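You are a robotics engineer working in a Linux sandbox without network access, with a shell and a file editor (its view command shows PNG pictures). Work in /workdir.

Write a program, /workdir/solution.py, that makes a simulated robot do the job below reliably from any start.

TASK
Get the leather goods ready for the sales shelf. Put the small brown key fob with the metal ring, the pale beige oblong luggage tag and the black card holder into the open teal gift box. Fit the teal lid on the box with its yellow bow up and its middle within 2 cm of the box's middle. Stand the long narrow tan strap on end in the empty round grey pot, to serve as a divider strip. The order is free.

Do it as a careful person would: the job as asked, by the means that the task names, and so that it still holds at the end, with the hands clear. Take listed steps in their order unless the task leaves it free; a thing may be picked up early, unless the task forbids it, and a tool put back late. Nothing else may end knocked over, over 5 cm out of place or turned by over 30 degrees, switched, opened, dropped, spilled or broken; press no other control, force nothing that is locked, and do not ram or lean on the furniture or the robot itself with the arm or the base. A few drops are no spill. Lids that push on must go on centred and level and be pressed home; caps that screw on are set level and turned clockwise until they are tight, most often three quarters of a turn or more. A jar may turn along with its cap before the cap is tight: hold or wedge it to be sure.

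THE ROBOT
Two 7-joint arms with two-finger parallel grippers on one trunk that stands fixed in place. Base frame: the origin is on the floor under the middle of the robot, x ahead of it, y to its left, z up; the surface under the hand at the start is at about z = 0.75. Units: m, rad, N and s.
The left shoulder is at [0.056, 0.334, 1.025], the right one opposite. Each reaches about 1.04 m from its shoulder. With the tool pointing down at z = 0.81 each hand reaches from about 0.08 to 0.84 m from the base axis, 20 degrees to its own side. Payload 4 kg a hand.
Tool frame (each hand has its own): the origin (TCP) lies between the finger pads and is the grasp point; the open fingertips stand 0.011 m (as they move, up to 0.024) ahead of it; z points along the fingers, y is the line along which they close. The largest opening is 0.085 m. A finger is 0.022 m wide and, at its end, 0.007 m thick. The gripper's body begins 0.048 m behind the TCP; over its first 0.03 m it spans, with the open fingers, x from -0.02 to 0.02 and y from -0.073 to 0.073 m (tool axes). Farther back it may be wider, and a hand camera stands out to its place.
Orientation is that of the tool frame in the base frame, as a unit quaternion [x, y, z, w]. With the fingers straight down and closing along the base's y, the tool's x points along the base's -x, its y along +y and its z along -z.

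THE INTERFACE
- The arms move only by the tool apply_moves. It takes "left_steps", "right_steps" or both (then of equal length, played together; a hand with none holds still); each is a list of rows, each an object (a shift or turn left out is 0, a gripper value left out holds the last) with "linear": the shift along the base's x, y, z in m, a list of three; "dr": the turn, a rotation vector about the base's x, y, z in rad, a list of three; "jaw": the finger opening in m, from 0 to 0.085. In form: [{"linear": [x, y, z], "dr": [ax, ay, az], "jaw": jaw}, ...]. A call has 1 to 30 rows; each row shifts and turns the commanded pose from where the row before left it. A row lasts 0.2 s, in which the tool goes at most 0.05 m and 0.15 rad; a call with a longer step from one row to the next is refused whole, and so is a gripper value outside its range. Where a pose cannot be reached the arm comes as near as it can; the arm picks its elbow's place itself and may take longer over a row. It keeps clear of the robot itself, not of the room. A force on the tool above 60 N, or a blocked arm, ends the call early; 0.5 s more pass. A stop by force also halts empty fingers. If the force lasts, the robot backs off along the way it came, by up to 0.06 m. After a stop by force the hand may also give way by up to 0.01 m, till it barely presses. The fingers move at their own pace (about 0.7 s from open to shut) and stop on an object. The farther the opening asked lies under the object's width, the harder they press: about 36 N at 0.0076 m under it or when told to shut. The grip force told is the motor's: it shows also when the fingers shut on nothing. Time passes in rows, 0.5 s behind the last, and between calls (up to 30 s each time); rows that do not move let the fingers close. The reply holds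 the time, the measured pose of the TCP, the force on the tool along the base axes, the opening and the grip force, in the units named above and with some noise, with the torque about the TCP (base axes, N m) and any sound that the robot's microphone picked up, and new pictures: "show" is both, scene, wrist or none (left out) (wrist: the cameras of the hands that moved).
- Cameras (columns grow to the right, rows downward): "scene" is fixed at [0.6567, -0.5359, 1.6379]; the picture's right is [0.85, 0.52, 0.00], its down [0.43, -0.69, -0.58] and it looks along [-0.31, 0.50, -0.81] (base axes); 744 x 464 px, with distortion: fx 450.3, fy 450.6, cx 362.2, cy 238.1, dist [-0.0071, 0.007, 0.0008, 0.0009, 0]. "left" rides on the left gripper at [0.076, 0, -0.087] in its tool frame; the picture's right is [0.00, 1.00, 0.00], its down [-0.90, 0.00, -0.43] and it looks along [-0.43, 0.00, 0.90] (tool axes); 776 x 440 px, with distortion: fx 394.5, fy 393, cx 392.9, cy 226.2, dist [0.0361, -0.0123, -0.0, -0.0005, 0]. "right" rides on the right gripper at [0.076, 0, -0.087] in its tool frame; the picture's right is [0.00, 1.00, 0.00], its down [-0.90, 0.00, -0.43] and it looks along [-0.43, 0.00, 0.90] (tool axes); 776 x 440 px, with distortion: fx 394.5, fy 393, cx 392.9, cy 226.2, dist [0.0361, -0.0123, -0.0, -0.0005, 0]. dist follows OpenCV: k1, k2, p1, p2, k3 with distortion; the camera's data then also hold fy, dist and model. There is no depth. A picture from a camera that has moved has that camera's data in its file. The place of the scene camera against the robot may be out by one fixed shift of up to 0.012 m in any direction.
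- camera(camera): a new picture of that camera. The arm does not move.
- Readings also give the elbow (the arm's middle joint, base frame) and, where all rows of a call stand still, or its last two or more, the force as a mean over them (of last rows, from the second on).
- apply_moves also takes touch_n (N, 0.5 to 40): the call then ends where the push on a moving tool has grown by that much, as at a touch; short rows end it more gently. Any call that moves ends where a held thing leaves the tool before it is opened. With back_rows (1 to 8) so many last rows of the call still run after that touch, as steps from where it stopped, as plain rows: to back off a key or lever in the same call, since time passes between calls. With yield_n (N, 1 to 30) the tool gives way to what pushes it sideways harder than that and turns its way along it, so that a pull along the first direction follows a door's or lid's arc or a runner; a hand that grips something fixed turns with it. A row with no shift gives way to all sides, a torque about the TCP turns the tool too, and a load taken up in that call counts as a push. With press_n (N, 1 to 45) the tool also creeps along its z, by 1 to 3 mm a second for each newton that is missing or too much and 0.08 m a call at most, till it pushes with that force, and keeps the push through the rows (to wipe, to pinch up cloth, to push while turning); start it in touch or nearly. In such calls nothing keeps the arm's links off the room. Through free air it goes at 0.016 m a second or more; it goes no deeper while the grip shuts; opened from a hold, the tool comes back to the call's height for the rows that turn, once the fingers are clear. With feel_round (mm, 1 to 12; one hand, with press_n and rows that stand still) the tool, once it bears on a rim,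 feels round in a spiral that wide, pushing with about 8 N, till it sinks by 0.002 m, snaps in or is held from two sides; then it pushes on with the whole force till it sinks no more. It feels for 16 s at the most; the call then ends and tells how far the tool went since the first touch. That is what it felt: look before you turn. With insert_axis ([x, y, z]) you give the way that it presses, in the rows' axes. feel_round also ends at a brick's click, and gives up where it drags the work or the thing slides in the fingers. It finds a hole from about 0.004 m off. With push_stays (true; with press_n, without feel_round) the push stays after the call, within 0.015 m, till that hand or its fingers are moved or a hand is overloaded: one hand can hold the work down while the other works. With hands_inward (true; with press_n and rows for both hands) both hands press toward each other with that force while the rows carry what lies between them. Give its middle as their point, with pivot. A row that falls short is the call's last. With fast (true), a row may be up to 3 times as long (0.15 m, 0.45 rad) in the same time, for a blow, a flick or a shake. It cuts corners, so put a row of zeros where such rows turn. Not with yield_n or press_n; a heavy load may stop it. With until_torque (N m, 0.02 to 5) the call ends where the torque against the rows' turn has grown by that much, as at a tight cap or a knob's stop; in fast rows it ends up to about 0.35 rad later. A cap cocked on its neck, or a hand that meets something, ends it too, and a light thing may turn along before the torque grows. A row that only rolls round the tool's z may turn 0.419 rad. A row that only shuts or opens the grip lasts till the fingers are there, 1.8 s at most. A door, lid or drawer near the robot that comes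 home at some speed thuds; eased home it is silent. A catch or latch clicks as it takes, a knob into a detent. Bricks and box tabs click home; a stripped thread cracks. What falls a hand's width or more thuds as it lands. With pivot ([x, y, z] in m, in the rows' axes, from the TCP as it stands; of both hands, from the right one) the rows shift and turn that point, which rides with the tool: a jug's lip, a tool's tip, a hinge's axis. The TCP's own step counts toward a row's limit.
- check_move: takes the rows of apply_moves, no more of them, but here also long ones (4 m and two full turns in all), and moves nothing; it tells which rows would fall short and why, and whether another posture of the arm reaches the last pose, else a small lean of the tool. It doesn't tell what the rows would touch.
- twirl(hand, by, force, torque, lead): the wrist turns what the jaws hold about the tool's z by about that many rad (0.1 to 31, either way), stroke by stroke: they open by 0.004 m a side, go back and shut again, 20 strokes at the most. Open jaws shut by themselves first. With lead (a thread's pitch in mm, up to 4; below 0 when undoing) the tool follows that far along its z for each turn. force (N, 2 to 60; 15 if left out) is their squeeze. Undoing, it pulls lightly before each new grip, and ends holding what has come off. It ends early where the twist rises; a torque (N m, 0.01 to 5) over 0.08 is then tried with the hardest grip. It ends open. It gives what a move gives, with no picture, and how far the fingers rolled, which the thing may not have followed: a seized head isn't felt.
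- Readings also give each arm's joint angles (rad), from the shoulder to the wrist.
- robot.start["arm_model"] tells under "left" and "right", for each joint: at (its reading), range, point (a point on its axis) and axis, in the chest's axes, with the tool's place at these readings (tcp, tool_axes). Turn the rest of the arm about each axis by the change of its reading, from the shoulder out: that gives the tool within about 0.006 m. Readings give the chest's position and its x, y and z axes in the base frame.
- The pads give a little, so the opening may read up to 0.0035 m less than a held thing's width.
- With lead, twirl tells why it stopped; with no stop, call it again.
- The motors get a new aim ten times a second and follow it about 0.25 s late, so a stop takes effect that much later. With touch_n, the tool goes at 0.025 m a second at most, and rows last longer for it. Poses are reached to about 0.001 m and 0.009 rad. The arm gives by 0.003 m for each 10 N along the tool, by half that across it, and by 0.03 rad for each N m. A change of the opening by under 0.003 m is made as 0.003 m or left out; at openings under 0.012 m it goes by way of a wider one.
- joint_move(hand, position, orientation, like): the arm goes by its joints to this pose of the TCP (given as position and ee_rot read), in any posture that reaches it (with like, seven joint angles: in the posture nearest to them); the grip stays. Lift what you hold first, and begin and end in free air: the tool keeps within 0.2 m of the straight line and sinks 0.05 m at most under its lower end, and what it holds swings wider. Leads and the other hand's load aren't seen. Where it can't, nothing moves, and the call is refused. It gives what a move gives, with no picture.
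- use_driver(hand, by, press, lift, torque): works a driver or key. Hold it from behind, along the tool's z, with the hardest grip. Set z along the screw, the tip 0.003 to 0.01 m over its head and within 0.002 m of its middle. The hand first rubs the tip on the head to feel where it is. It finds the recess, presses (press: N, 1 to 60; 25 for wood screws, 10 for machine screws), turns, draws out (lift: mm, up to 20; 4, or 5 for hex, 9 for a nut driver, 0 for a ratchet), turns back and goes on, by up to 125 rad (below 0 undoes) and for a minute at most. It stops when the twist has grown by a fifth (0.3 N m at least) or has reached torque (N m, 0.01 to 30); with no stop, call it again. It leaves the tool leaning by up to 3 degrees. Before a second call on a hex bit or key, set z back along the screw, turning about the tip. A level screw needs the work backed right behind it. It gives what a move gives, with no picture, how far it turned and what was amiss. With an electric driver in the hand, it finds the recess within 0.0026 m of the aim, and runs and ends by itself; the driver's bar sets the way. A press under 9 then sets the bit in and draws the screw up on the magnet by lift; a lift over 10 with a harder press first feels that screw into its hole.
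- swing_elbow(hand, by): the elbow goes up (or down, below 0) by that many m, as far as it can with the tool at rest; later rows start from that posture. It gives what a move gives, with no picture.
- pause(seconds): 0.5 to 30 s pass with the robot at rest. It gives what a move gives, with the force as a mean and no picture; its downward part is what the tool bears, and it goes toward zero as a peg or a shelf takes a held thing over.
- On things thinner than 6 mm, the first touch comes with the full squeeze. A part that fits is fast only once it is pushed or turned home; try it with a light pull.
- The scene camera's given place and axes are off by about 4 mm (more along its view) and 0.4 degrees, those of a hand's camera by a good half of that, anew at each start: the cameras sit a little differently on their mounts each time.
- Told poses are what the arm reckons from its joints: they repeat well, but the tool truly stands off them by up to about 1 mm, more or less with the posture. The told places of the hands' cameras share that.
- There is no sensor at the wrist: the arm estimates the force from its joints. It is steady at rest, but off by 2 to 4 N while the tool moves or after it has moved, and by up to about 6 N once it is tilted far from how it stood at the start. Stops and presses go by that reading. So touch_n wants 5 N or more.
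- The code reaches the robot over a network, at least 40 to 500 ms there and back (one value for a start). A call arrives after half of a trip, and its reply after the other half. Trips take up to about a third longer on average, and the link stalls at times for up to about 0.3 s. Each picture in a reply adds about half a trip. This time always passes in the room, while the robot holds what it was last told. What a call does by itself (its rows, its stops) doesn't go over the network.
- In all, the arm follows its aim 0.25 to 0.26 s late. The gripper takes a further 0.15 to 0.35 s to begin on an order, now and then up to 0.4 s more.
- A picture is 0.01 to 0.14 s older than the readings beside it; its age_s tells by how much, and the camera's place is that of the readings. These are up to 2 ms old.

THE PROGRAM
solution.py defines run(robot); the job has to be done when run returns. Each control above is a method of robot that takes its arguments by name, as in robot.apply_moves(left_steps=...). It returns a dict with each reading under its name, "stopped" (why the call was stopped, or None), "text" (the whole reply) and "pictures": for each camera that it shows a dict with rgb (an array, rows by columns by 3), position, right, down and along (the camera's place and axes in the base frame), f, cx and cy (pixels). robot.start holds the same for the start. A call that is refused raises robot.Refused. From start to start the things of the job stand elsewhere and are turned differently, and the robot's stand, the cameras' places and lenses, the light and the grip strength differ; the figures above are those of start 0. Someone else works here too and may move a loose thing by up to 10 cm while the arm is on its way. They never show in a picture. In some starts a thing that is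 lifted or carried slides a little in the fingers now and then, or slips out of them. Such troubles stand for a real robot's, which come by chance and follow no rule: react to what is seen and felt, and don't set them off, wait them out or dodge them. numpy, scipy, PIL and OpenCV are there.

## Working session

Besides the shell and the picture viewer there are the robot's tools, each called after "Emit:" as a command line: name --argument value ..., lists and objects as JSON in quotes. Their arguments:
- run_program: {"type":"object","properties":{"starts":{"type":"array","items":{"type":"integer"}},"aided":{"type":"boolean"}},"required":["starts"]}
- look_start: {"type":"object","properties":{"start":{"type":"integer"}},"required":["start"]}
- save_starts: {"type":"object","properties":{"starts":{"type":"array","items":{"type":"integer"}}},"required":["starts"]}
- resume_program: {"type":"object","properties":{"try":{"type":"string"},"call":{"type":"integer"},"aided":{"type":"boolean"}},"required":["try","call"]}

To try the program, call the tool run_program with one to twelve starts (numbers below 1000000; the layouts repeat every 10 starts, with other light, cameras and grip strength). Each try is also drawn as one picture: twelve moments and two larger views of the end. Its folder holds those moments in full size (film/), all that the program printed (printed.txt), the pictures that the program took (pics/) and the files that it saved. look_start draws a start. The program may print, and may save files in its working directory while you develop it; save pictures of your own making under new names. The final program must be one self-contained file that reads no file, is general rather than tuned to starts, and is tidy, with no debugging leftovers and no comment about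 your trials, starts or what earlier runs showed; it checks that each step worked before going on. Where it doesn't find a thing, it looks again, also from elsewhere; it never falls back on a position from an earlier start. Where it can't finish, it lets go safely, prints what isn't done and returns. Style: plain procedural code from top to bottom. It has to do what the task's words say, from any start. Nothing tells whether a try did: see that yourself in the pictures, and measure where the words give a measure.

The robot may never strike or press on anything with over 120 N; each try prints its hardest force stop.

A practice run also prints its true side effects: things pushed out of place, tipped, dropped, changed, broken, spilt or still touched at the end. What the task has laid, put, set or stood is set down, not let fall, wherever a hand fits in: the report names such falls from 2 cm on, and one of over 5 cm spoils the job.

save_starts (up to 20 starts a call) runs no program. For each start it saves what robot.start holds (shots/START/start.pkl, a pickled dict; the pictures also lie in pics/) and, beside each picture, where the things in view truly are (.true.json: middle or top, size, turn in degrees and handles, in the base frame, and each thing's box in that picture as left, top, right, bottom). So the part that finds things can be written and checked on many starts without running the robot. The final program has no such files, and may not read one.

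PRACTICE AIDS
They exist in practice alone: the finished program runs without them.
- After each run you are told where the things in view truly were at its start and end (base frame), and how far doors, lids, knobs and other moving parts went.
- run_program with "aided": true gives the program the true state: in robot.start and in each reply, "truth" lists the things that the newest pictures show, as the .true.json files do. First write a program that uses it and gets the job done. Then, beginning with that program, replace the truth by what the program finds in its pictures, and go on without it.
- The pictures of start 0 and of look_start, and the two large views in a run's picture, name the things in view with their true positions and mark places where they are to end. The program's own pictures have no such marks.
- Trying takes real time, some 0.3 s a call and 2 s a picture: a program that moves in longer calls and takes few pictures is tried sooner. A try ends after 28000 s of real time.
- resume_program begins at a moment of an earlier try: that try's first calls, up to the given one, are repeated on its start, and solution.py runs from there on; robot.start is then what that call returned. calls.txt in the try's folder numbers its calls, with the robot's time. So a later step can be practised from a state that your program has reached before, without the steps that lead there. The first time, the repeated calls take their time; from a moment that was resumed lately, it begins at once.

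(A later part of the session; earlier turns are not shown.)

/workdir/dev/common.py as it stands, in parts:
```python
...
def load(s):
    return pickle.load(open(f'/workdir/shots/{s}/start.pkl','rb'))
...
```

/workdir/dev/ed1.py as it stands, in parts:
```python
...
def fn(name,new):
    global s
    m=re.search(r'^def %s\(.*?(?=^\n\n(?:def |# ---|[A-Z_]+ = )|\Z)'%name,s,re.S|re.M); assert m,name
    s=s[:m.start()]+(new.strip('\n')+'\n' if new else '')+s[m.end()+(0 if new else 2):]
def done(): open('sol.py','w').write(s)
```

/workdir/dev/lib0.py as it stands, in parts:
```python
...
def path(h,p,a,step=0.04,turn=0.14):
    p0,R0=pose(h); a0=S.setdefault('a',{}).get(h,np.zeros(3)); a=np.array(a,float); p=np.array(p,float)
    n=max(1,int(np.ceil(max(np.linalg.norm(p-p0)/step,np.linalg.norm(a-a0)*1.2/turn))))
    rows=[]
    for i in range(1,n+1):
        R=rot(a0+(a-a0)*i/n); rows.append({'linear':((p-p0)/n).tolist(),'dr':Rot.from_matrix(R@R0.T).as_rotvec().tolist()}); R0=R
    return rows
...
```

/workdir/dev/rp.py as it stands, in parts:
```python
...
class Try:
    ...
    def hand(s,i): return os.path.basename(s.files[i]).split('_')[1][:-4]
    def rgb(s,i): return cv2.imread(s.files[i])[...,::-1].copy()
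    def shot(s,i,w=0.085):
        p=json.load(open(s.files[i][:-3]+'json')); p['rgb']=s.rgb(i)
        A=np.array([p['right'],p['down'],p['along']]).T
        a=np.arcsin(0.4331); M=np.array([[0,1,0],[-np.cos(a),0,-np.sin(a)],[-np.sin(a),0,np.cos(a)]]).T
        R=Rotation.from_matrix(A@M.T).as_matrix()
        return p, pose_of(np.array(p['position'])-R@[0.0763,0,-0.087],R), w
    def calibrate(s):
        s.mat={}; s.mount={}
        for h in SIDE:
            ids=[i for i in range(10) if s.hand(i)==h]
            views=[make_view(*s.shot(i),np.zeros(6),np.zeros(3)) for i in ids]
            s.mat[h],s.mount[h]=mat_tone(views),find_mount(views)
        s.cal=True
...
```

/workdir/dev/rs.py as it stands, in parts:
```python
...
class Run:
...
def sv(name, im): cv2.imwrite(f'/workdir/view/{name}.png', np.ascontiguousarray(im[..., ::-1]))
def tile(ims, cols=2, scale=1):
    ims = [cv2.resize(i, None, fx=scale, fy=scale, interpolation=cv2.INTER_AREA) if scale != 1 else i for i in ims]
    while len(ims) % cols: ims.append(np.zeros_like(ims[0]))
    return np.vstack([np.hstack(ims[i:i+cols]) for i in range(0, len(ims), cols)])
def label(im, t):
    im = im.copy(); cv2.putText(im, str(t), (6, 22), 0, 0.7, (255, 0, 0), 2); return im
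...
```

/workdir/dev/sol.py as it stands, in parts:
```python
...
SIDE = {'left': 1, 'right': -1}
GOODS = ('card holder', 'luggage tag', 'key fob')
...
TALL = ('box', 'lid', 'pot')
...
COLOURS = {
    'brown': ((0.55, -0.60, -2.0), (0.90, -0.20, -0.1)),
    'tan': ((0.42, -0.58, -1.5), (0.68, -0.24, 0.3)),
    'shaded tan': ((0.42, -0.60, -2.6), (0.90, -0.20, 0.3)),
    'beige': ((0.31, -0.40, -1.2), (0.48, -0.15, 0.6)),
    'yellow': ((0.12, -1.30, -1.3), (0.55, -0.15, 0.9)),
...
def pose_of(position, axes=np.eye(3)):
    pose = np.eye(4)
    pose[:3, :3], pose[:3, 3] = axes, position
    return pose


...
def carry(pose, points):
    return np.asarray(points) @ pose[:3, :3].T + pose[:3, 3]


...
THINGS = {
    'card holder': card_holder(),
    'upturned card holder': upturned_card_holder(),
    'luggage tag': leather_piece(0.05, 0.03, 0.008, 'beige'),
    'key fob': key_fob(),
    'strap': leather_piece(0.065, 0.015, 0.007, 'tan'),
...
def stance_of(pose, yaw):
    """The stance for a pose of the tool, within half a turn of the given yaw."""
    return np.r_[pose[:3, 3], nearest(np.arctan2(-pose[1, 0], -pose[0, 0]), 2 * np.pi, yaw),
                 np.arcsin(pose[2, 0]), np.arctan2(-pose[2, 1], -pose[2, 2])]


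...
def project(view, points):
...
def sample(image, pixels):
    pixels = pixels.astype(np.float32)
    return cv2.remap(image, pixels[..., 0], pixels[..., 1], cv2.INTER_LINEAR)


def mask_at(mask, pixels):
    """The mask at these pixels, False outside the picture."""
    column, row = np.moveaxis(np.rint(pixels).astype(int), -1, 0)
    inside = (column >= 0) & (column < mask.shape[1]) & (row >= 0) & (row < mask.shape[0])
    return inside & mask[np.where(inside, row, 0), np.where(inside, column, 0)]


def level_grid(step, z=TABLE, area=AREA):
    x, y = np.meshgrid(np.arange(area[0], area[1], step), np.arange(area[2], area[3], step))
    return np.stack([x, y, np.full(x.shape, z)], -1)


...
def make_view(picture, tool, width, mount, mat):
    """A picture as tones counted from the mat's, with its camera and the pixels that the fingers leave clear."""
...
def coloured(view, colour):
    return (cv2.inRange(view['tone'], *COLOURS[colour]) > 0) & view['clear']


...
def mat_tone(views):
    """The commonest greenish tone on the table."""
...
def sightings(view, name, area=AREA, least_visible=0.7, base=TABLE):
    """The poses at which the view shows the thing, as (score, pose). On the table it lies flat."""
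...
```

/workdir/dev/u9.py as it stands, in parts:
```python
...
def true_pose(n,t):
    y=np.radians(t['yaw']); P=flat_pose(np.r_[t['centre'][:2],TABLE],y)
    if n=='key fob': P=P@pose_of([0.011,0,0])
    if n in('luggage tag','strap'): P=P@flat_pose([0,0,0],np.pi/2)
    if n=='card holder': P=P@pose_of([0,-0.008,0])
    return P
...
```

View /workdir/view/s.png

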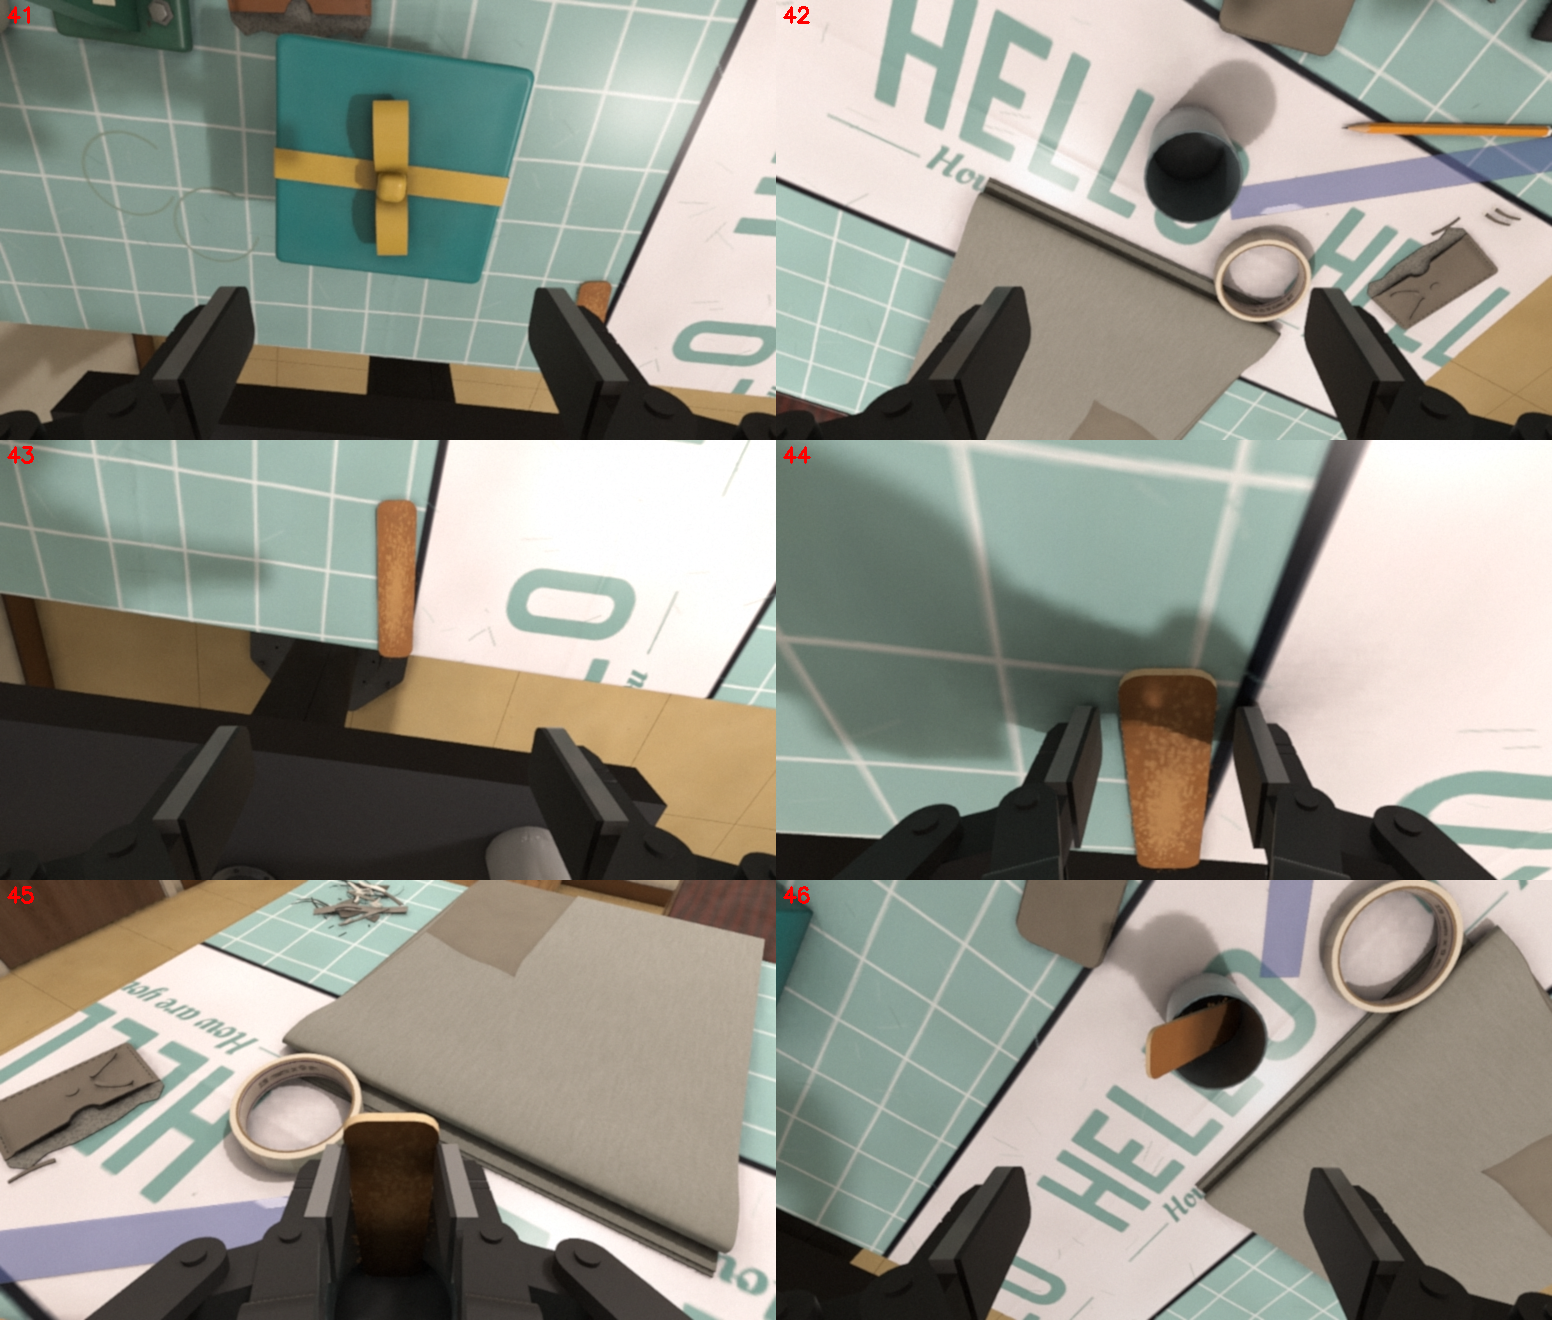

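Emit:
save_starts --starts '[200,201,202,203,204,205,206,207,208,209,210,211,212,213,214,215,216,217,218,219]'

```text
shots/200: start.pkl, pics/000_scene.true.json, pics/000_right.true.json, pics/000_left.true.json
shots/201: start.pkl, pics/000_scene.true.json, pics/000_right.true.json, pics/000_left.true.json
shots/202: start.pkl, pics/000_scene.true.json, pics/000_right.true.json, pics/000_left.true.json
shots/203: start.pkl, pics/000_scene.true.json, pics/000_right.true.json, pics/000_left.true.json
shots/204: start.pkl, pics/000_scene.true.json, pics/000_right.true.json, pics/000_left.true.json
shots/205: start.pkl, pics/000_scene.true.json, pics/000_right.true.json, pics/000_left.true.json
shots/206: start.pkl, pics/000_scene.true.json, pics/000_right.true.json, pics/000_left.true.json
shots/207: start.pkl, pics/000_scene.true.json, pics/000_right.true.json, pics/000_left.true.json
shots/208: start.pkl, pics/000_scene.true.json, pics/000_right.true.json, pics/000_left.true.json
shots/209: start.pkl, pics/000_scene.true.json, pics/000_right.true.json, pics/000_left.true.json
shots/210: start.pkl, pics/000_scene.true.json, pics/000_right.true.json, pics/000_left.true.json
shots/211: start.pkl, pics/000_scene.true.json, pics/000_right.true.json, pics/000_left.true.json
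shots/212: start.pkl, pics/000_scene.true.json, pics/000_right.true.json, pics/000_left.true.json
shots/213: start.pkl, pics/000_scene.true.json, pics/000_right.true.json, pics/000_left.true.json
shots/214: start.pkl, pics/000_scene.true.json, pics/000_right.true.json, pics/000_left.true.json
shots/215: start.pkl, pics/000_scene.true.json, pics/000_right.true.json, pics/000_left.true.json
shots/216: start.pkl, pics/000_scene.true.json, pics/000_right.true.json, pics/000_left.true.json
shots/217: start.pkl, pics/000_scene.true.json, pics/000_right.true.json, pics/000_left.true.json
shots/218: start.pkl, pics/000_scene.true.json, pics/000_right.true.json, pics/000_left.true.json
shots/219: start.pkl, pics/000_scene.true.json, pics/000_right.true.json, pics/000_left.true.json
```

```bash
cd /workdir && cat > dev/w2.py <<'EOF'
from rp import *
ims=[]
for s in (500,501,502,503,505,506,507,508,509):
    t=Try(f'032_start{s}'); n=len(t.files)
    for i in (n-2,):
        print(s,i,t.hand(i),stance_of(t.shot(i)[1],0)); ims.append(label(t.rgb(i)[140:,200:600],s))
sv('s',tile(ims,3,1.2))
EOF
python dev/w2.py
```

```text
500 39 right [ 0.4935 -0.3537  0.8702 -1.9535  1.1081 -0.0088]
501 31 right [ 0.4401 -0.3282  0.87   -1.0015  1.1146 -0.0038]
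502 29 right [ 0.4576 -0.3829  0.868  -1.4397  1.1188 -0.003 ]
503 31 right [ 0.6987 -0.1973  0.8697 -1.6853  1.1263 -0.0138]
505 31 right [ 0.5358 -0.3656  0.8632 -1.6989  1.2711  0.0195]
506 45 right [ 0.7326 -0.2347  0.8714  2.1201  1.1075  0.0085]
507 29 right [ 0.4331 -0.3225  0.8695  2.0217  1.1063 -0.0084]
508 29 right [ 0.599  -0.2167  0.8704 -2.2936  1.1085  0.0039]
509 32 right [ 0.6379 -0.2749  0.9897 -2.5468  0.0047 -0.0067]
```

View /workdir/view/s.png

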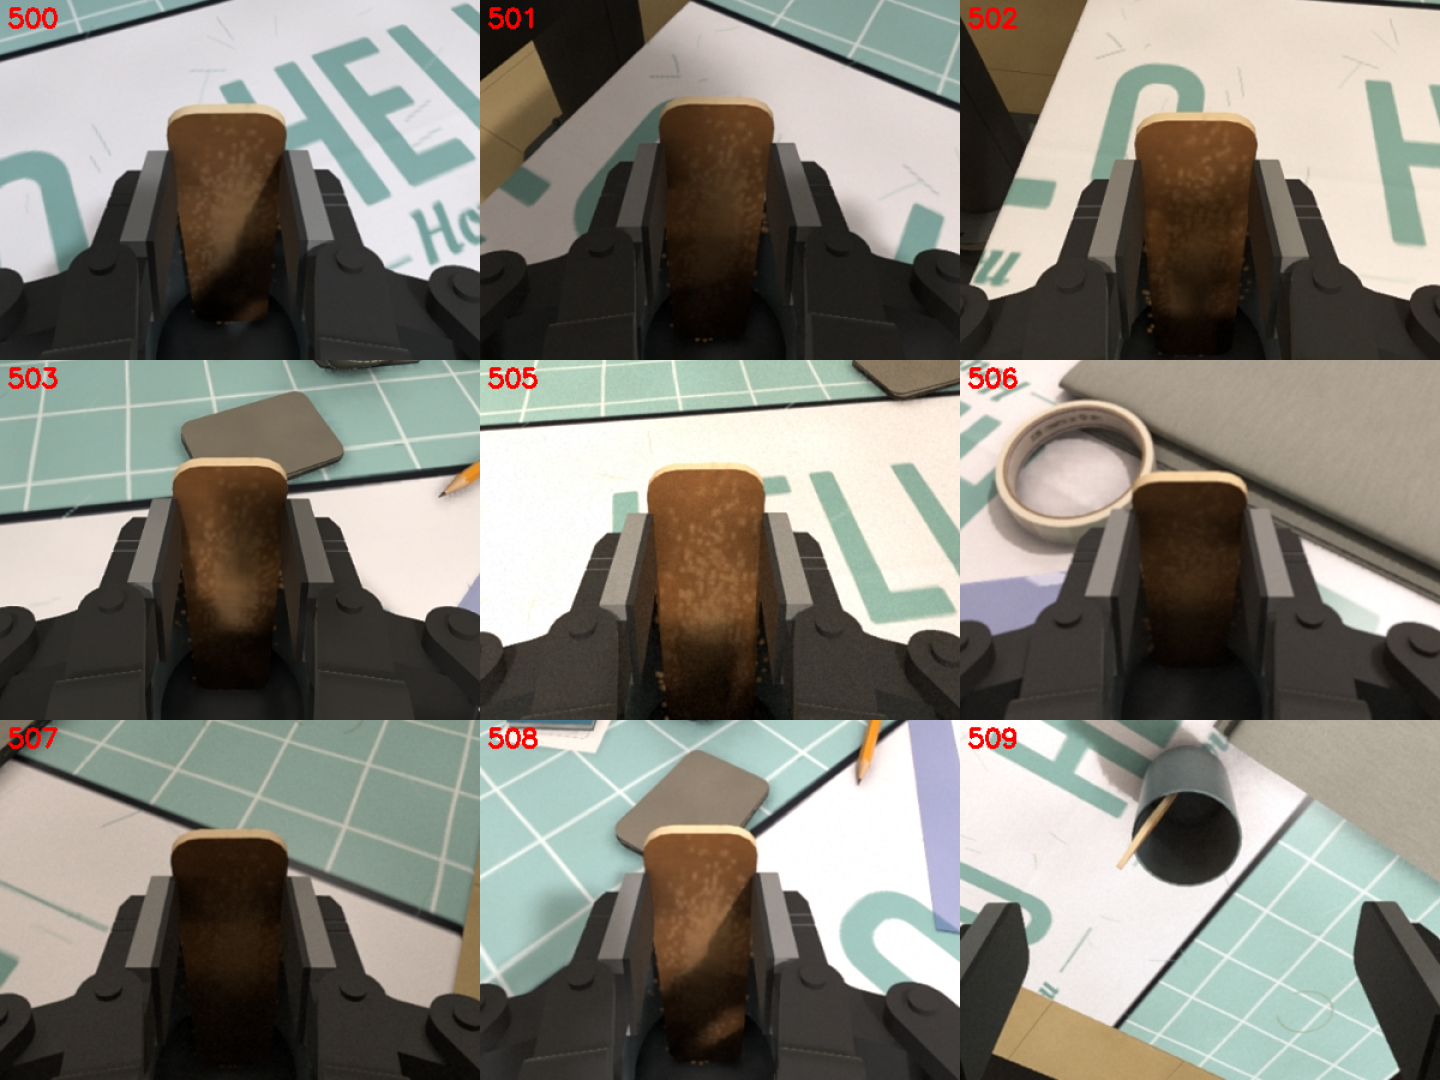

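```bash
cd /workdir && cat > dev/w3.py <<'EOF'
from rp import *
import pickle
from multiprocessing import Pool
runs=sorted(os.path.basename(d) for p in ('016','017','018','019','022','031','032') for d in glob.glob(f'/workdir/runs/{p}_start*'))
def one(run):
    t=Try(run); out={}
    for h in SIDE:
        ids=[i for i in range(10) if t.hand(i)==h]; T=[]
        for i in ids:
            v=make_view(*t.shot(i),np.zeros(6),np.zeros(3))
            px=project(v,level_grid(0.006)); T.append(sample(v['tone'],px)[mask_at(v['clear'],px)])
        out[run,h]=np.vstack(T)
    return out
if __name__=='__main__':
    cv2.setNumThreads(1); D={}
    with Pool(2) as p:
        for o in p.map(one,runs): D.update(o)
    pickle.dump(D,open('/workdir/dev/w3.pkl','wb')); print(len(D))
EOF
time python dev/w3.py
cat > dev/w4.py <<'EOF'
import pickle, numpy as np
np.set_printoptions(precision=3,suppress=True,linewidth=200)
D=pickle.load(open('/workdir/dev/w3.pkl','rb'))
def old(t):
    t=t[(t[:,0]<-.08)&(t[:,0]>-.45)&(t[:,2]>4)]; m=np.median(t,0)
    for _ in range(5): m=np.median(t[np.hypot(*(t-m)[:,:2].T)<.08],0)
    return m
def new(t,lo=15,hi=30):
    a,b=np.percentile(t[:,0],(lo,hi)); m=np.median(t[(t[:,0]>=a)&(t[:,0]<=b)],0)
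    for _ in range(5): m=np.median(t[np.hypot(*(t-m)[:,:2].T)<.08],0)
    return m
R=[]
for k,t in D.items():
    o,n=old(t),new(t); lo=np.mean(t[:,0]<n[0]-.06); hi=np.mean(t[:,0]<n[0]+.06)
    R.append(np.r_[n,n-o,lo,hi])
    if abs(n-o).max()>.02: print(k,o,n,lo,hi)
R=np.array(R)
for q in (0,5,50,95,100): print(q,np.percentile(R,q,0))
print(np.sort(R[:,0])[-12:], np.sort(R[:,0])[:5]); print(np.sort(R[:,2])[:5],np.sort(R[:,2])[-5:])
EOF
python dev/w4.py
```

```text
124
('032_start504', 'left') [-0.232 -0.288  4.217] [-0.014 -0.124  5.043] 0.071914299021891 0.6017699115044248
0 [-0.266 -0.124  4.675 -0.    -0.    -0.01   0.066  0.353]
5 [-0.238 -0.105  4.972  0.    -0.    -0.005  0.072  0.366]
50 [-0.182 -0.047  5.103  0.     0.    -0.002  0.087  0.469]
95 [-0.138  0.008  5.26   0.001  0.001  0.005  0.114  0.606]
100 [-0.014  0.034  5.362  0.218  0.164  0.826  0.121  0.616]
[-0.143 -0.143 -0.142 -0.141 -0.139 -0.138 -0.137 -0.137 -0.124 -0.117 -0.115 -0.014] [-0.266 -0.255 -0.248 -0.247 -0.245]
[4.675 4.785 4.874 4.92  4.959] [5.267 5.269 5.284 5.345 5.362]
real	0m5.949s
user	0m8.984s
sys	0m0.616s
```

```bash
cd /workdir/dev && cat ed1.py && cat > e_d.py <<'EOF'
exec(open('ed1.py').read())
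fn('mat_tone','''def mat_tone(views):
    """The tone of the cutting mat. It covers a third of the table or more, and only a few things are less red."""
    tones = []
    for view in views:
        pixels = project(view, level_grid(0.006))
        tones.append(sample(view['tone'], pixels)[mask_at(view['clear'], pixels)])
    tones = np.vstack(tones)
    order = np.argsort(tones[:, 0])
    mat = np.median(tones[order[len(order) // 6:len(order) // 3]], 0)
    for _ in range(5):
        mat = np.median(tones[np.hypot(*(tones - mat)[:, :2].T) < 0.08], 0)
    return mat
''')
done()
EOF
python e_d.py; diff sol.py sol_v8.py
cat > w5.py <<'EOF'
from rp import *
t=Try('032_start504'); t.calibrate(); print(t.mat,t.mount)
for i in [0,2,4,10,11,12,14,15,16,17,18,19,20]:
    v=t.view(i); out=[]
    for n in (*TALL,*GOODS,'strap'):
        f=sightings(v,n)
        if f:
            sc,p=max(f,key=lambda x:x[0]); pts=carry(p,THINGS[n]['marks'][0][0]); px=project(v,pts); m=mask_at(v['clear'],px)
            tone=np.median(sample(v['tone'],px[None])[0][m],0)
            out.append('%s %.2f (%.3f %.3f) %s'%(n,sc,*p[:2,3],np.round(tone,2)))
    print(i,t.hand(i),' | '.join(out))
EOF
python w5.py
```

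```text
import re
s=open('sol.py').read()
def rep(a,b,n=1):
    global s
    assert s.count(a)==n,(a,s.count(a)); s=s.replace(a,b)
def fn(name,new):
    global s
    m=re.search(r'^def %s\(.*?(?=^\n\n(?:def |# ---|[A-Z_]+ = )|\Z)'%name,s,re.S|re.M); assert m,name
    s=s[:m.start()]+(new.strip('\n')+'\n' if new else '')+s[m.end()+(0 if new else 2):]
def done(): open('sol.py','w').write(s)
359c359
<     """The tone of the cutting mat. It covers a third of the table or more, and only a few things are less red."""
---
>     """The commonest greenish tone on the table."""
365,366c365,366
<     order = np.argsort(tones[:, 0])
<     mat = np.median(tones[order[len(order) // 6:len(order) // 3]], 0)
---
>     tones = tones[(tones[:, 0] < -0.08) & (tones[:, 0] > -0.45) & (tones[:, 2] > 4)]
>     mat = np.median(tones, 0)
{'left': array([-0.0142, -0.1237,  5.0429], dtype=float32), 'right': array([-0.1795,  0.0068,  5.0578], dtype=float32)} {'left': array([ 0.0017, -0.0003, -0.0045, -0.0052,  0.0012, -0.0035]), 'right': array([-0.0003, -0.0017,  0.0007, -0.0017,  0.0006,  0.0047])}
0 left box 0.66 (0.403 -0.027) [ 0.21 -0.02 -0.19] | card holder 1.00 (0.349 0.184) [ 0.25 -0.05 -1.35] | key fob 0.94 (0.428 0.290) [ 0.64 -0.39 -0.68] | strap 0.78 (0.301 -0.157) [ 0.48 -0.35 -0.2 ]
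2 left luggage tag 0.59 (0.523 -0.145) [ 0.38 -0.26  0.11] | key fob 0.94 (0.428 0.290) [ 0.65 -0.41 -0.93]
4 left box 0.62 (0.403 -0.028) [ 0.21 -0.04 -0.19] | card holder 1.00 (0.349 0.184) [ 0.24 -0.02 -1.11] | key fob 0.91 (0.428 0.290) [ 0.65 -0.42 -0.94]
10 left box 0.87 (0.402 -0.027) [ 0.22 -0.03 -0.4 ] | lid 0.72 (0.509 -0.305) [-0.4   0.04 -0.1 ] | pot 0.80 (0.379 -0.283) [ 0.08  0.08 -1.52] | card holder 1.00 (0.349 0.184) [ 0.27 -0.06 -1.51] | luggage tag 0.67 (0.523 -0.145) [ 0.39 -0.29 -0.02] | key fob 0.91 (0.428 0.290) [ 0.66 -0.45 -0.84] | strap 0.80 (0.311 -0.159) [ 0.52 -0.37 -0.42]
11 left luggage tag 0.96 (0.523 -0.145) [ 0.38 -0.28 -0.01]
12 left box 0.99 (0.403 -0.028) [ 0.23 -0.05 -0.38] | pot 0.80 (0.377 -0.284) [ 0.08  0.07 -1.42] | card holder 0.91 (0.349 0.184) [ 0.27 -0.08 -1.6 ] | luggage tag 1.00 (0.522 -0.145) [ 0.39 -0.28 -0.02] | key fob 0.91 (0.427 0.290) [ 0.66 -0.46 -0.88] | strap 0.63 (0.310 -0.160) [ 0.54 -0.41 -0.5 ]
14 left box 0.36 (0.556 0.454) [ 0.21 -0.05 -0.56] | card holder 1.00 (0.349 0.184) [ 0.25 -0.04 -1.28] | key fob 0.91 (0.428 0.290) [ 0.64 -0.37 -0.64]
15 right box 1.00 (0.402 -0.029) [ 0.23 -0.03 -0.27] | lid 0.69 (0.510 -0.307) [-0.35  0.03 -0.19] | pot 0.84 (0.377 -0.285) [ 0.    0.08 -1.75] | card holder 0.95 (0.350 0.183) [ 0.24 -0.02 -1.38] | luggage tag 0.95 (0.523 -0.147) [ 0.4  -0.31 -0.11] | key fob 0.86 (0.430 0.290) [ 0.66 -0.45 -0.91] | strap 0.83 (0.310 -0.160) [ 0.53 -0.39 -0.48]
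16 left card holder 1.00 (0.349 0.184) [ 0.26 -0.04 -1.28] | key fob 0.94 (0.428 0.290) [ 0.66 -0.42 -0.65]
17 left card holder 1.00 (0.348 0.184) [ 0.25 -0.04 -1.27] | key fob 0.94 (0.428 0.291) [ 0.65 -0.43 -0.65]
18 left card holder 1.00 (0.349 0.184) [ 0.26 -0.07 -1.38] | key fob 0.91 (0.428 0.290) [ 0.67 -0.45 -0.71]
19 left card holder 1.00 (0.350 0.184) [ 0.26 -0.06 -1.45] | key fob 0.94 (0.428 0.290) [ 0.66 -0.42 -0.74]
20 left card holder 1.00 (0.349 0.185) [ 0.26 -0.05 -1.34] | key fob 0.94 (0.428 0.290) [ 0.64 -0.36 -0.67]
```

```bash
cd /workdir/dev && cat > w6.py <<'EOF'
from rp import *
seen={}
for d in sorted(glob.glob('/workdir/runs/*_start*'))+sorted(glob.glob('/workdir/shots/*')):
    s=d.split('start')[-1].split('/')[-1]
    if s.isdigit() and os.path.exists(d+'/pics/000_left.png') and os.path.exists(d+'/pics/000_scene.png') and s not in seen:
        j=json.load(open(d+'/pics/000_left.json'))
        if j['position'][2]>1.1: seen[s]=d
print(len(seen))
R=[]
for s,d in seen.items():
    for h in ('left','right','scene'):
        p=json.load(open(f'{d}/pics/000_{h}.json')); p['rgb']=cv2.imread(f'{d}/pics/000_{h}.png')[...,::-1].copy()
        im=p['rgb'].astype(np.float32)
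        if h!='scene':
            A=np.array([p['right'],p['down'],p['along']]).T
            a=np.arcsin(0.4331); M=np.array([[0,1,0],[-np.cos(a),0,-np.sin(a)],[-np.sin(a),0,np.cos(a)]]).T
            Rm=Rotation.from_matrix(A@M.T).as_matrix(); tool=pose_of(np.array(p['position'])-Rm@[0.0763,0,-0.087],Rm)
        else: tool=pose_of([0,0,5])
        v=make_view(p,tool,.085,np.zeros(6),np.zeros(3))
        if h=='scene': v['clear'][:]=True
        m=mat_tone([v]); g=im[...,1]
        hp=g-cv2.GaussianBlur(g,(0,0),1.0); mat=(np.hypot(*np.moveaxis((v['tone']-m)[...,:2],-1,0))<.06)
        noise=np.median(abs(hp[mat]))
        sharp=np.percentile(abs(cv2.GaussianBlur(g,(0,0),.7)-cv2.GaussianBlur(g,(0,0),1.4)),99.5)/np.percentile(abs(cv2.GaussianBlur(g,(0,0),2)-cv2.GaussianBlur(g,(0,0),4)),99.5)
        R.append((s,h,*m,noise,sharp,np.mean(im.max(2)>=254)))
X=np.array([r[2:] for r in R],float)
for cam in (('left','right'),('scene',)):
  I=np.array([i for i,r in enumerate(R) if r[1] in cam]); print(cam)
  for k,n in enumerate(('r','b','g','noise','sharp','sat')):
    o=I[np.argsort(X[I,k])]; print(n,'med %.3f'%np.median(X[I,k]),'lo',[(R[i][0],R[i][1][0],round(float(X[i,k]),2)) for i in o[:4]],'hi',[(R[i][0],R[i][1][0],round(float(X[i,k]),2)) for i in o[-5:]])
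EOF
python w6.py
```

```text
102
('left', 'right')
r med -0.190 lo [('18', 'l', -0.34), ('147', 'r', -0.27), ('214', 'l', -0.26), ('128', 'r', -0.26)] hi [('501', 'l', -0.12), ('8', 'l', -0.12), ('218', 'r', -0.11), ('17', 'r', -0.11), ('504', 'l', -0.02)]
b med -0.040 lo [('217', 'l', -0.13), ('502', 'l', -0.12), ('504', 'l', -0.12), ('7', 'l', -0.12)] hi [('18', 'r', 0.02), ('147', 'r', 0.03), ('112', 'r', 0.03), ('128', 'r', 0.03), ('18', 'l', 0.05)]
g med 5.087 lo [('134', 'l', 4.69), ('110', 'l', 4.76), ('18', 'l', 4.83), ('26', 'l', 4.87)] hi [('5', 'r', 5.29), ('148', 'r', 5.3), ('22', 'r', 5.33), ('137', 'r', 5.34), ('107', 'r', 5.34)]
noise med 0.824 lo [('27', 'r', 0.49), ('146', 'l', 0.5), ('112', 'r', 0.5), ('216', 'l', 0.51)] hi [('149', 'r', 1.55), ('103', 'l', 1.55), ('0', 'r', 1.56), ('118', 'l', 1.57), ('117', 'r', 1.6)]
sharp med 0.571 lo [('12', 'l', 0.45), ('14', 'r', 0.45), ('211', 'r', 0.45), ('145', 'l', 0.45)] hi [('131', 'l', 0.71), ('149', 'l', 0.73), ('110', 'l', 0.74), ('504', 'l', 0.74), ('502', 'l', 0.78)]
sat med 0.002 lo [('2', 'r', 0.0), ('1', 'r', 0.0), ('20', 'r', 0.0), ('9', 'r', 0.0)] hi [('16', 'r', 0.13), ('137', 'r', 0.15), ('22', 'r', 0.15), ('107', 'r', 0.23), ('148', 'r', 0.23)]
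('scene',)
r med -0.190 lo [('120', 's', -0.48), ('21', 's', -0.37), ('102', 's', -0.29), ('205', 's', -0.27)] hi [('2', 's', -0.12), ('103', 's', -0.11), ('217', 's', -0.1), ('122', 's', -0.09), ('145', 's', -0.09)]
b med -0.040 lo [('217', 's', -0.15), ('219', 's', -0.12), ('145', 's', -0.11), ('132', 's', -0.11)] hi [('19', 's', 0.02), ('22', 's', 0.02), ('21', 's', 0.04), ('120', 's', 0.06), ('102', 's', 0.07)]
g med 5.151 lo [('139', 's', 4.89), ('209', 's', 4.97), ('216', 's', 4.98), ('219', 's', 4.99)] hi [('23', 's', 5.33), ('3', 's', 5.33), ('507', 's', 5.34), ('120', 's', 5.36), ('136', 's', 5.38)]
noise med 1.153 lo [('123', 's', 0.63), ('5', 's', 0.67), ('25', 's', 0.68), ('142', 's', 0.71)] hi [('500', 's', 1.86), ('210', 's', 1.9), ('505', 's', 1.98), ('108', 's', 2.03), ('143', 's', 2.06)]
sharp med 0.760 lo [('109', 's', 0.64), ('108', 's', 0.64), ('102', 's', 0.65), ('29', 's', 0.65)] hi [('138', 's', 0.86), ('107', 's', 0.86), ('504', 's', 0.86), ('118', 's', 0.87), ('143', 's', 0.88)]
sat med 0.007 lo [('1', 's', 0.0), ('26', 's', 0.0), ('106', 's', 0.0), ('8', 's', 0.0)] hi [('509', 's', 0.07), ('505', 's', 0.07), ('214', 's', 0.09), ('120', 's', 0.14), ('136', 's', 0.23)]
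```

```bash
cd /workdir/dev && cat > w7.py <<'EOF'
from rp import *
import pickle
R=pickle.load(open('u9.pkl','rb'))
for n in (*GOODS,'strap'):
    rows=[r for r in R if r[2]==n and r[4]]; T=np.array([r[6] for r in rows]); sh=np.array([r[7] for r in rows]); sc=np.array([r[3] for r in rows])
    print(n,len(rows),COLOURS[THINGS[n]['colour']])
    for q in (0,1,5,50,95,99,100): print('  ',q,np.percentile(T,q,0).round(2),np.percentile(sh,q).round(2),np.percentile(sc,q).round(2))
    print('  ',[(rows[i][0][4:],rows[i][1],T[i].round(2).tolist(),sh[i].round(2)) for i in np.argsort(sh)[:4]])
EOF
python w7.py
python - <<'EOF'
import sys; sys.path.insert(0,'/workdir/dev')
from rp import *
ims=[]
for s,h in (('120','scene'),('21','scene'),('18','left'),('136','scene'),('148','right'),('134','left')):
    d=(glob.glob(f'/workdir/runs/*_start{s}')+glob.glob(f'/workdir/shots/{s}'))[0]
    ims.append(label(cv2.resize(cv2.imread(f'{d}/pics/000_{h}.png')[...,::-1],(776,440)),s+h))
sv('s',tile(ims,3,0.66))
EOF
```

```text
card holder 159 ((0.12, -0.15, -3.0), (0.36, 0.1, -0.7))
   0 [ 0.21 -0.06 -1.61] 0.95 0.45
   1 [ 0.21 -0.06 -1.58] 0.96 0.6
   5 [ 0.22 -0.05 -1.49] 1.0 0.74
   50 [ 0.23 -0.03 -1.28] 1.0 0.99
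   95 [ 0.24 -0.01 -1.07] 1.0 1.0
   99 [ 0.25 -0.   -1.03] 1.0 1.0
   100 [ 0.25  0.   -0.96] 1.0 1.0
   [('start138', 0, [0.2199999988079071, -0.019999999552965164, -1.2599999904632568], np.float64(0.95)), ('start123', 4, [0.23999999463558197, -0.03999999910593033, -1.3600000143051147], np.float64(0.95)), ('start1', 4, [0.23000000417232513, -0.019999999552965164, -1.2400000095367432], np.float64(0.98)), ('start134', 0, [0.25, -0.029999999329447746, -1.4900000095367432], np.float64(0.98))]
luggage tag 201 ((0.31, -0.4, -1.2), (0.48, -0.15, 0.6))
   0 [ 0.35 -0.34 -0.2 ] 0.81 0.45
   1 [ 0.37 -0.34 -0.18] 0.81 0.67
   5 [ 0.37 -0.33 -0.15] 1.0 0.73
   50 [ 0.39 -0.29 -0.02] 1.0 0.95
   95 [ 0.4  -0.26  0.11] 1.0 1.0
   99 [ 0.41 -0.24  0.16] 1.0 1.0
   100 [ 0.41 -0.24  0.17] 1.0 1.0
   [('start104', 2, [0.3700000047683716, -0.27000001072883606, 0.10000000149011612], np.float64(0.81)), ('start134', 2, [0.4000000059604645, -0.2800000011920929, 0.14000000059604645], np.float64(0.81)), ('start144', 2, [0.3799999952316284, -0.27000001072883606, 0.07000000029802322], np.float64(0.81)), ('start4', 2, [0.38999998569488525, -0.27000001072883606, 0.09000000357627869], np.float64(0.84))]
key fob 249 ((0.55, -0.6, -2.0), (0.9, -0.2, -0.1))
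   0 [ 0.6  -0.46 -1.13] 0.72 0.54
   1 [ 0.61 -0.46 -1.09] 0.78 0.6
   5 [ 0.62 -0.45 -1.05] 0.84 0.63
   50 [ 0.64 -0.42 -0.81] 0.91 0.8
   95 [ 0.66 -0.37 -0.67] 0.94 0.94
   99 [ 0.68 -0.36 -0.64] 0.94 0.94
   100 [ 0.68 -0.36 -0.63] 0.94 0.94
   [('start127', 0, [0.6000000238418579, -0.36000001430511475, -0.9399999976158142], np.float64(0.72)), ('start0', 0, [0.6200000047683716, -0.3700000047683716, -0.6299999952316284], np.float64(0.78)), ('start115', 0, [0.6299999952316284, -0.4000000059604645, -0.7300000190734863], np.float64(0.78)), ('start115', 0, [0.6299999952316284, -0.4099999964237213, -0.7300000190734863], np.float64(0.78))]
strap 262 ((0.42, -0.58, -1.5), (0.68, -0.24, 0.3))
   0 [ 0.49 -0.52 -1.04] 0.84 0.59
   1 [ 0.49 -0.49 -0.94] 0.87 0.62
   5 [ 0.5  -0.47 -0.79] 0.94 0.66
   50 [ 0.54 -0.43 -0.52] 1.0 0.96
   95 [ 0.57 -0.35 -0.23] 1.0 1.0
   99 [ 0.58 -0.34 -0.2 ] 1.0 1.0
   100 [ 0.58 -0.32 -0.16] 1.0 1.0
   [('start144', 0, [0.49000000953674316, -0.3499999940395355, -0.27000001072883606], np.float64(0.84)), ('start104', 0, [0.49000000953674316, -0.36000001430511475, -0.25999999046325684], np.float64(0.87)), ('start134', 0, [0.5199999809265137, -0.3499999940395355, -0.23999999463558197], np.float64(0.87)), ('start9', 5, [0.5799999833106995, -0.5199999809265137, -1.0399999618530273], np.float64(0.88))][ WARN:0@0.167] global loadsave.cpp:275 findDecoder imread_('/workdir/runs/020_start120/pics/000_scene.png'): can't open/read file: check file path/integrity
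Traceback (most recent call last):
  File "<stdin>", line 6, in <module>
TypeError: 'NoneType' object is not subscriptable
```

View /workdir/view/s.png

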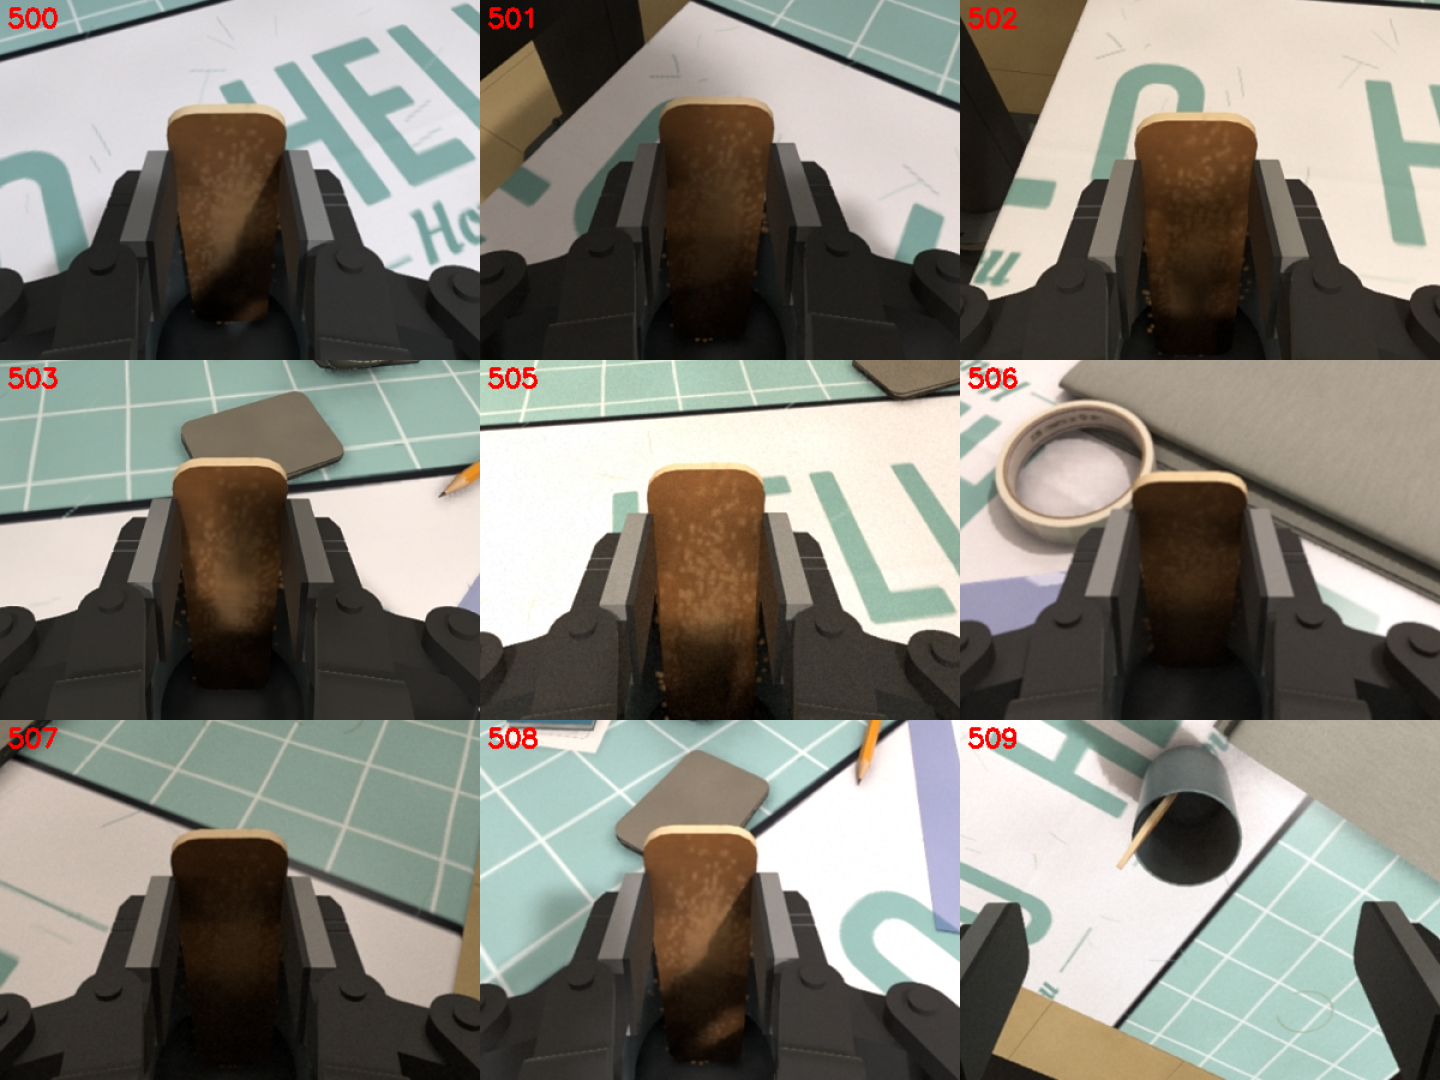

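```bash
cd /workdir/dev && python - <<'EOF'
import sys; sys.path.insert(0,'/workdir/dev')
from rp import *
ims=[]
for s,h in (('120','scene'),('21','scene'),('18','left'),('136','scene'),('148','right'),('134','left')):
    f=(sorted(glob.glob(f'/workdir/runs/*_start{s}/pics/000_{h}.png'))+glob.glob(f'/workdir/shots/{s}/pics/000_{h}.png'))[0]
    ims.append(label(cv2.resize(cv2.imread(f)[...,::-1],(776,440)),s+h))
sv('s',tile(ims,3,0.66))
EOF
ls -d /workdir/runs/*_start18 /workdir/runs/*_start21 /workdir/runs/*_start120
```

```text
/workdir/runs/009_start21
/workdir/runs/019_start120
/workdir/runs/020_start120
/workdir/runs/021_start120
/workdir/runs/027_start120ls: cannot access '/workdir/runs/*_start18': No such file or directory
```

View /workdir/view/s.png

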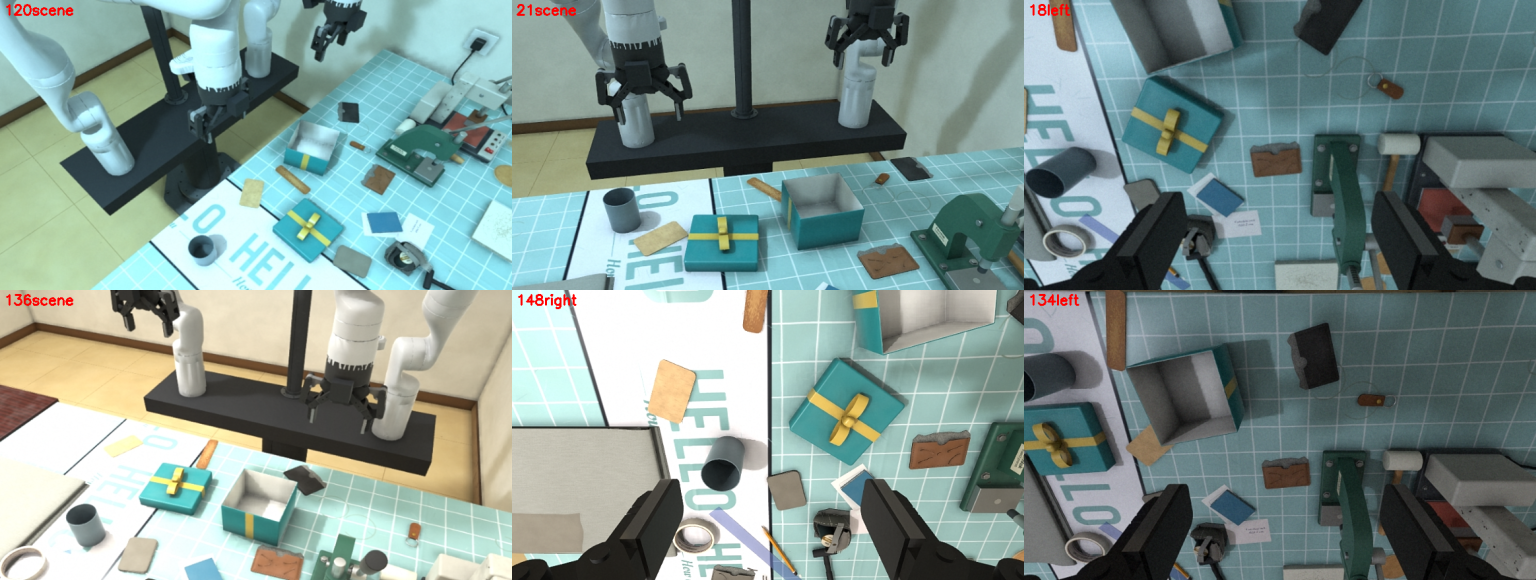

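```bash
cd /workdir/dev && cat > w8.py <<'EOF'
from rp import *
from rs import Run
from u9 import names, true_pose
out=[]
for name in names:
    r=Run(name); T={}
    for s in r.shots[:10][::-1]: T.update(s['T'])
    P=true_pose('luggage tag',T['luggage tag']); pts=carry(P,THINGS['luggage tag']['marks'][0][0])
    for i,s in enumerate(r.shots[:26]):
        if 'luggage tag' in s['T'] and i>=10 and np.linalg.norm(np.subtract(s['T']['luggage tag']['centre'][:2],P[:2,3]))>.003: break
        v=r.view(i); px=project(v,pts); m=mask_at(v['clear'],px)
        if m.mean()>.9:
            rgb=np.median(sample(r.rgb(i),px[None])[0][m],0); tone=np.median(sample(v['tone'],px[None])[0][m],0)
            if tone[0]>.2 and tone[1]<-.12: out.append((rgb[0],name,i,s['hand'],rgb,tone.round(2),r.d['mat'][s['hand']].round(2),round(mask_at(coloured(v,'beige'),px)[m].mean(),2)))
out.sort(key=lambda o:-o[0]); print(len(out))
for o in out[:25]: print(*o[1:])
EOF
time python w8.py
```

```text
360
017_start107 14 right [255. 209. 144.] [ 0.34 -0.3  -0.  ] [-0.15 -0.07  5.36] 0.91
017_start107 1 right [254.  223.  154.5] [ 0.28 -0.29  0.06] [-0.15 -0.07  5.36] 0.09
031_start146 3 right [254.  199.5 138.5] [ 0.38 -0.27  0.17] [-0.14 -0.09  5.15] 1.0
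031_start148 1 right [254.  217.5 155. ] [ 0.34 -0.3   0.05] [-0.19 -0.03  5.35] 0.94
031_start148 3 right [254. 212. 152.] [ 0.37 -0.29  0.03] [-0.19 -0.03  5.35] 1.0
017_start107 3 right [253.  201.  140.5] [ 0.37 -0.29 -0.04] [-0.15 -0.07  5.36] 1.0
031_start148 5 right [244.5 199.5 143. ] [ 0.39 -0.29 -0.03] [-0.19 -0.03  5.35] 1.0
031_start148 7 right [244. 200. 143.] [ 0.39 -0.29 -0.03] [-0.19 -0.03  5.35] 1.0
022_start137 3 right [242.5 197.  146. ] [ 0.39 -0.28  0.01] [-0.18 -0.02  5.29] 1.0
031_start148 9 right [241.5 196.  139. ] [ 0.39 -0.3  -0.05] [-0.19 -0.03  5.35] 1.0
018_start117 23 right [240.  192.5 137. ] [ 0.39 -0.29  0.01] [-0.17 -0.04  5.27] 1.0
031_start142 0 left [240.  191.5 132.5] [ 0.37 -0.27  0.12] [-0.14 -0.1   5.15] 0.94
031_start148 20 right [239.  195.5 139. ] [ 0.39 -0.3  -0.05] [-0.19 -0.03  5.35] 1.0
019_start122 0 left [238. 188. 133.] [ 0.38 -0.26  0.16] [-0.15 -0.07  5.1 ] 1.0
019_start123 1 right [238. 188. 133.] [ 0.38 -0.28 -0.  ] [-0.15 -0.05  5.27] 1.0
019_start123 5 right [237.5 188.  130. ] [ 0.39 -0.31 -0.01] [-0.15 -0.05  5.27] 1.0
022_start137 14 right [236. 190. 140.] [ 0.39 -0.29 -0.02] [-0.18 -0.02  5.29] 1.0
031_start146 14 right [235.  182.5 121. ] [ 0.39 -0.31  0.08] [-0.14 -0.09  5.15] 1.0
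022_start137 1 right [234.5 189.5 140. ] [ 0.39 -0.28 -0.02] [-0.18 -0.02  5.29] 1.0
018_start117 1 right [233.5 187.  133. ] [ 0.39 -0.29 -0.02] [-0.17 -0.04  5.27] 1.0
031_start144 14 left [233.5 191.5 129. ] [ 0.39 -0.3   0.14] [-0.2  -0.09  5.14] 1.0
016_start5 1 right [232.5 193.5 139.5] [ 0.39 -0.28  0.04] [-0.21 -0.04  5.25] 1.0
017_start106 3 right [232. 187. 135.] [ 0.39 -0.28  0.08] [-0.18 -0.03  5.17] 1.0
022_start133 1 right [231.  186.5 135.5] [ 0.38 -0.27  0.03] [-0.18 -0.04  5.22] 1.0
031_start146 5 right [230. 179. 120.] [ 0.39 -0.29  0.05] [-0.14 -0.09  5.15] 1.0
real	0m12.973s
user	0m11.854s
sys	0m1.202s
```

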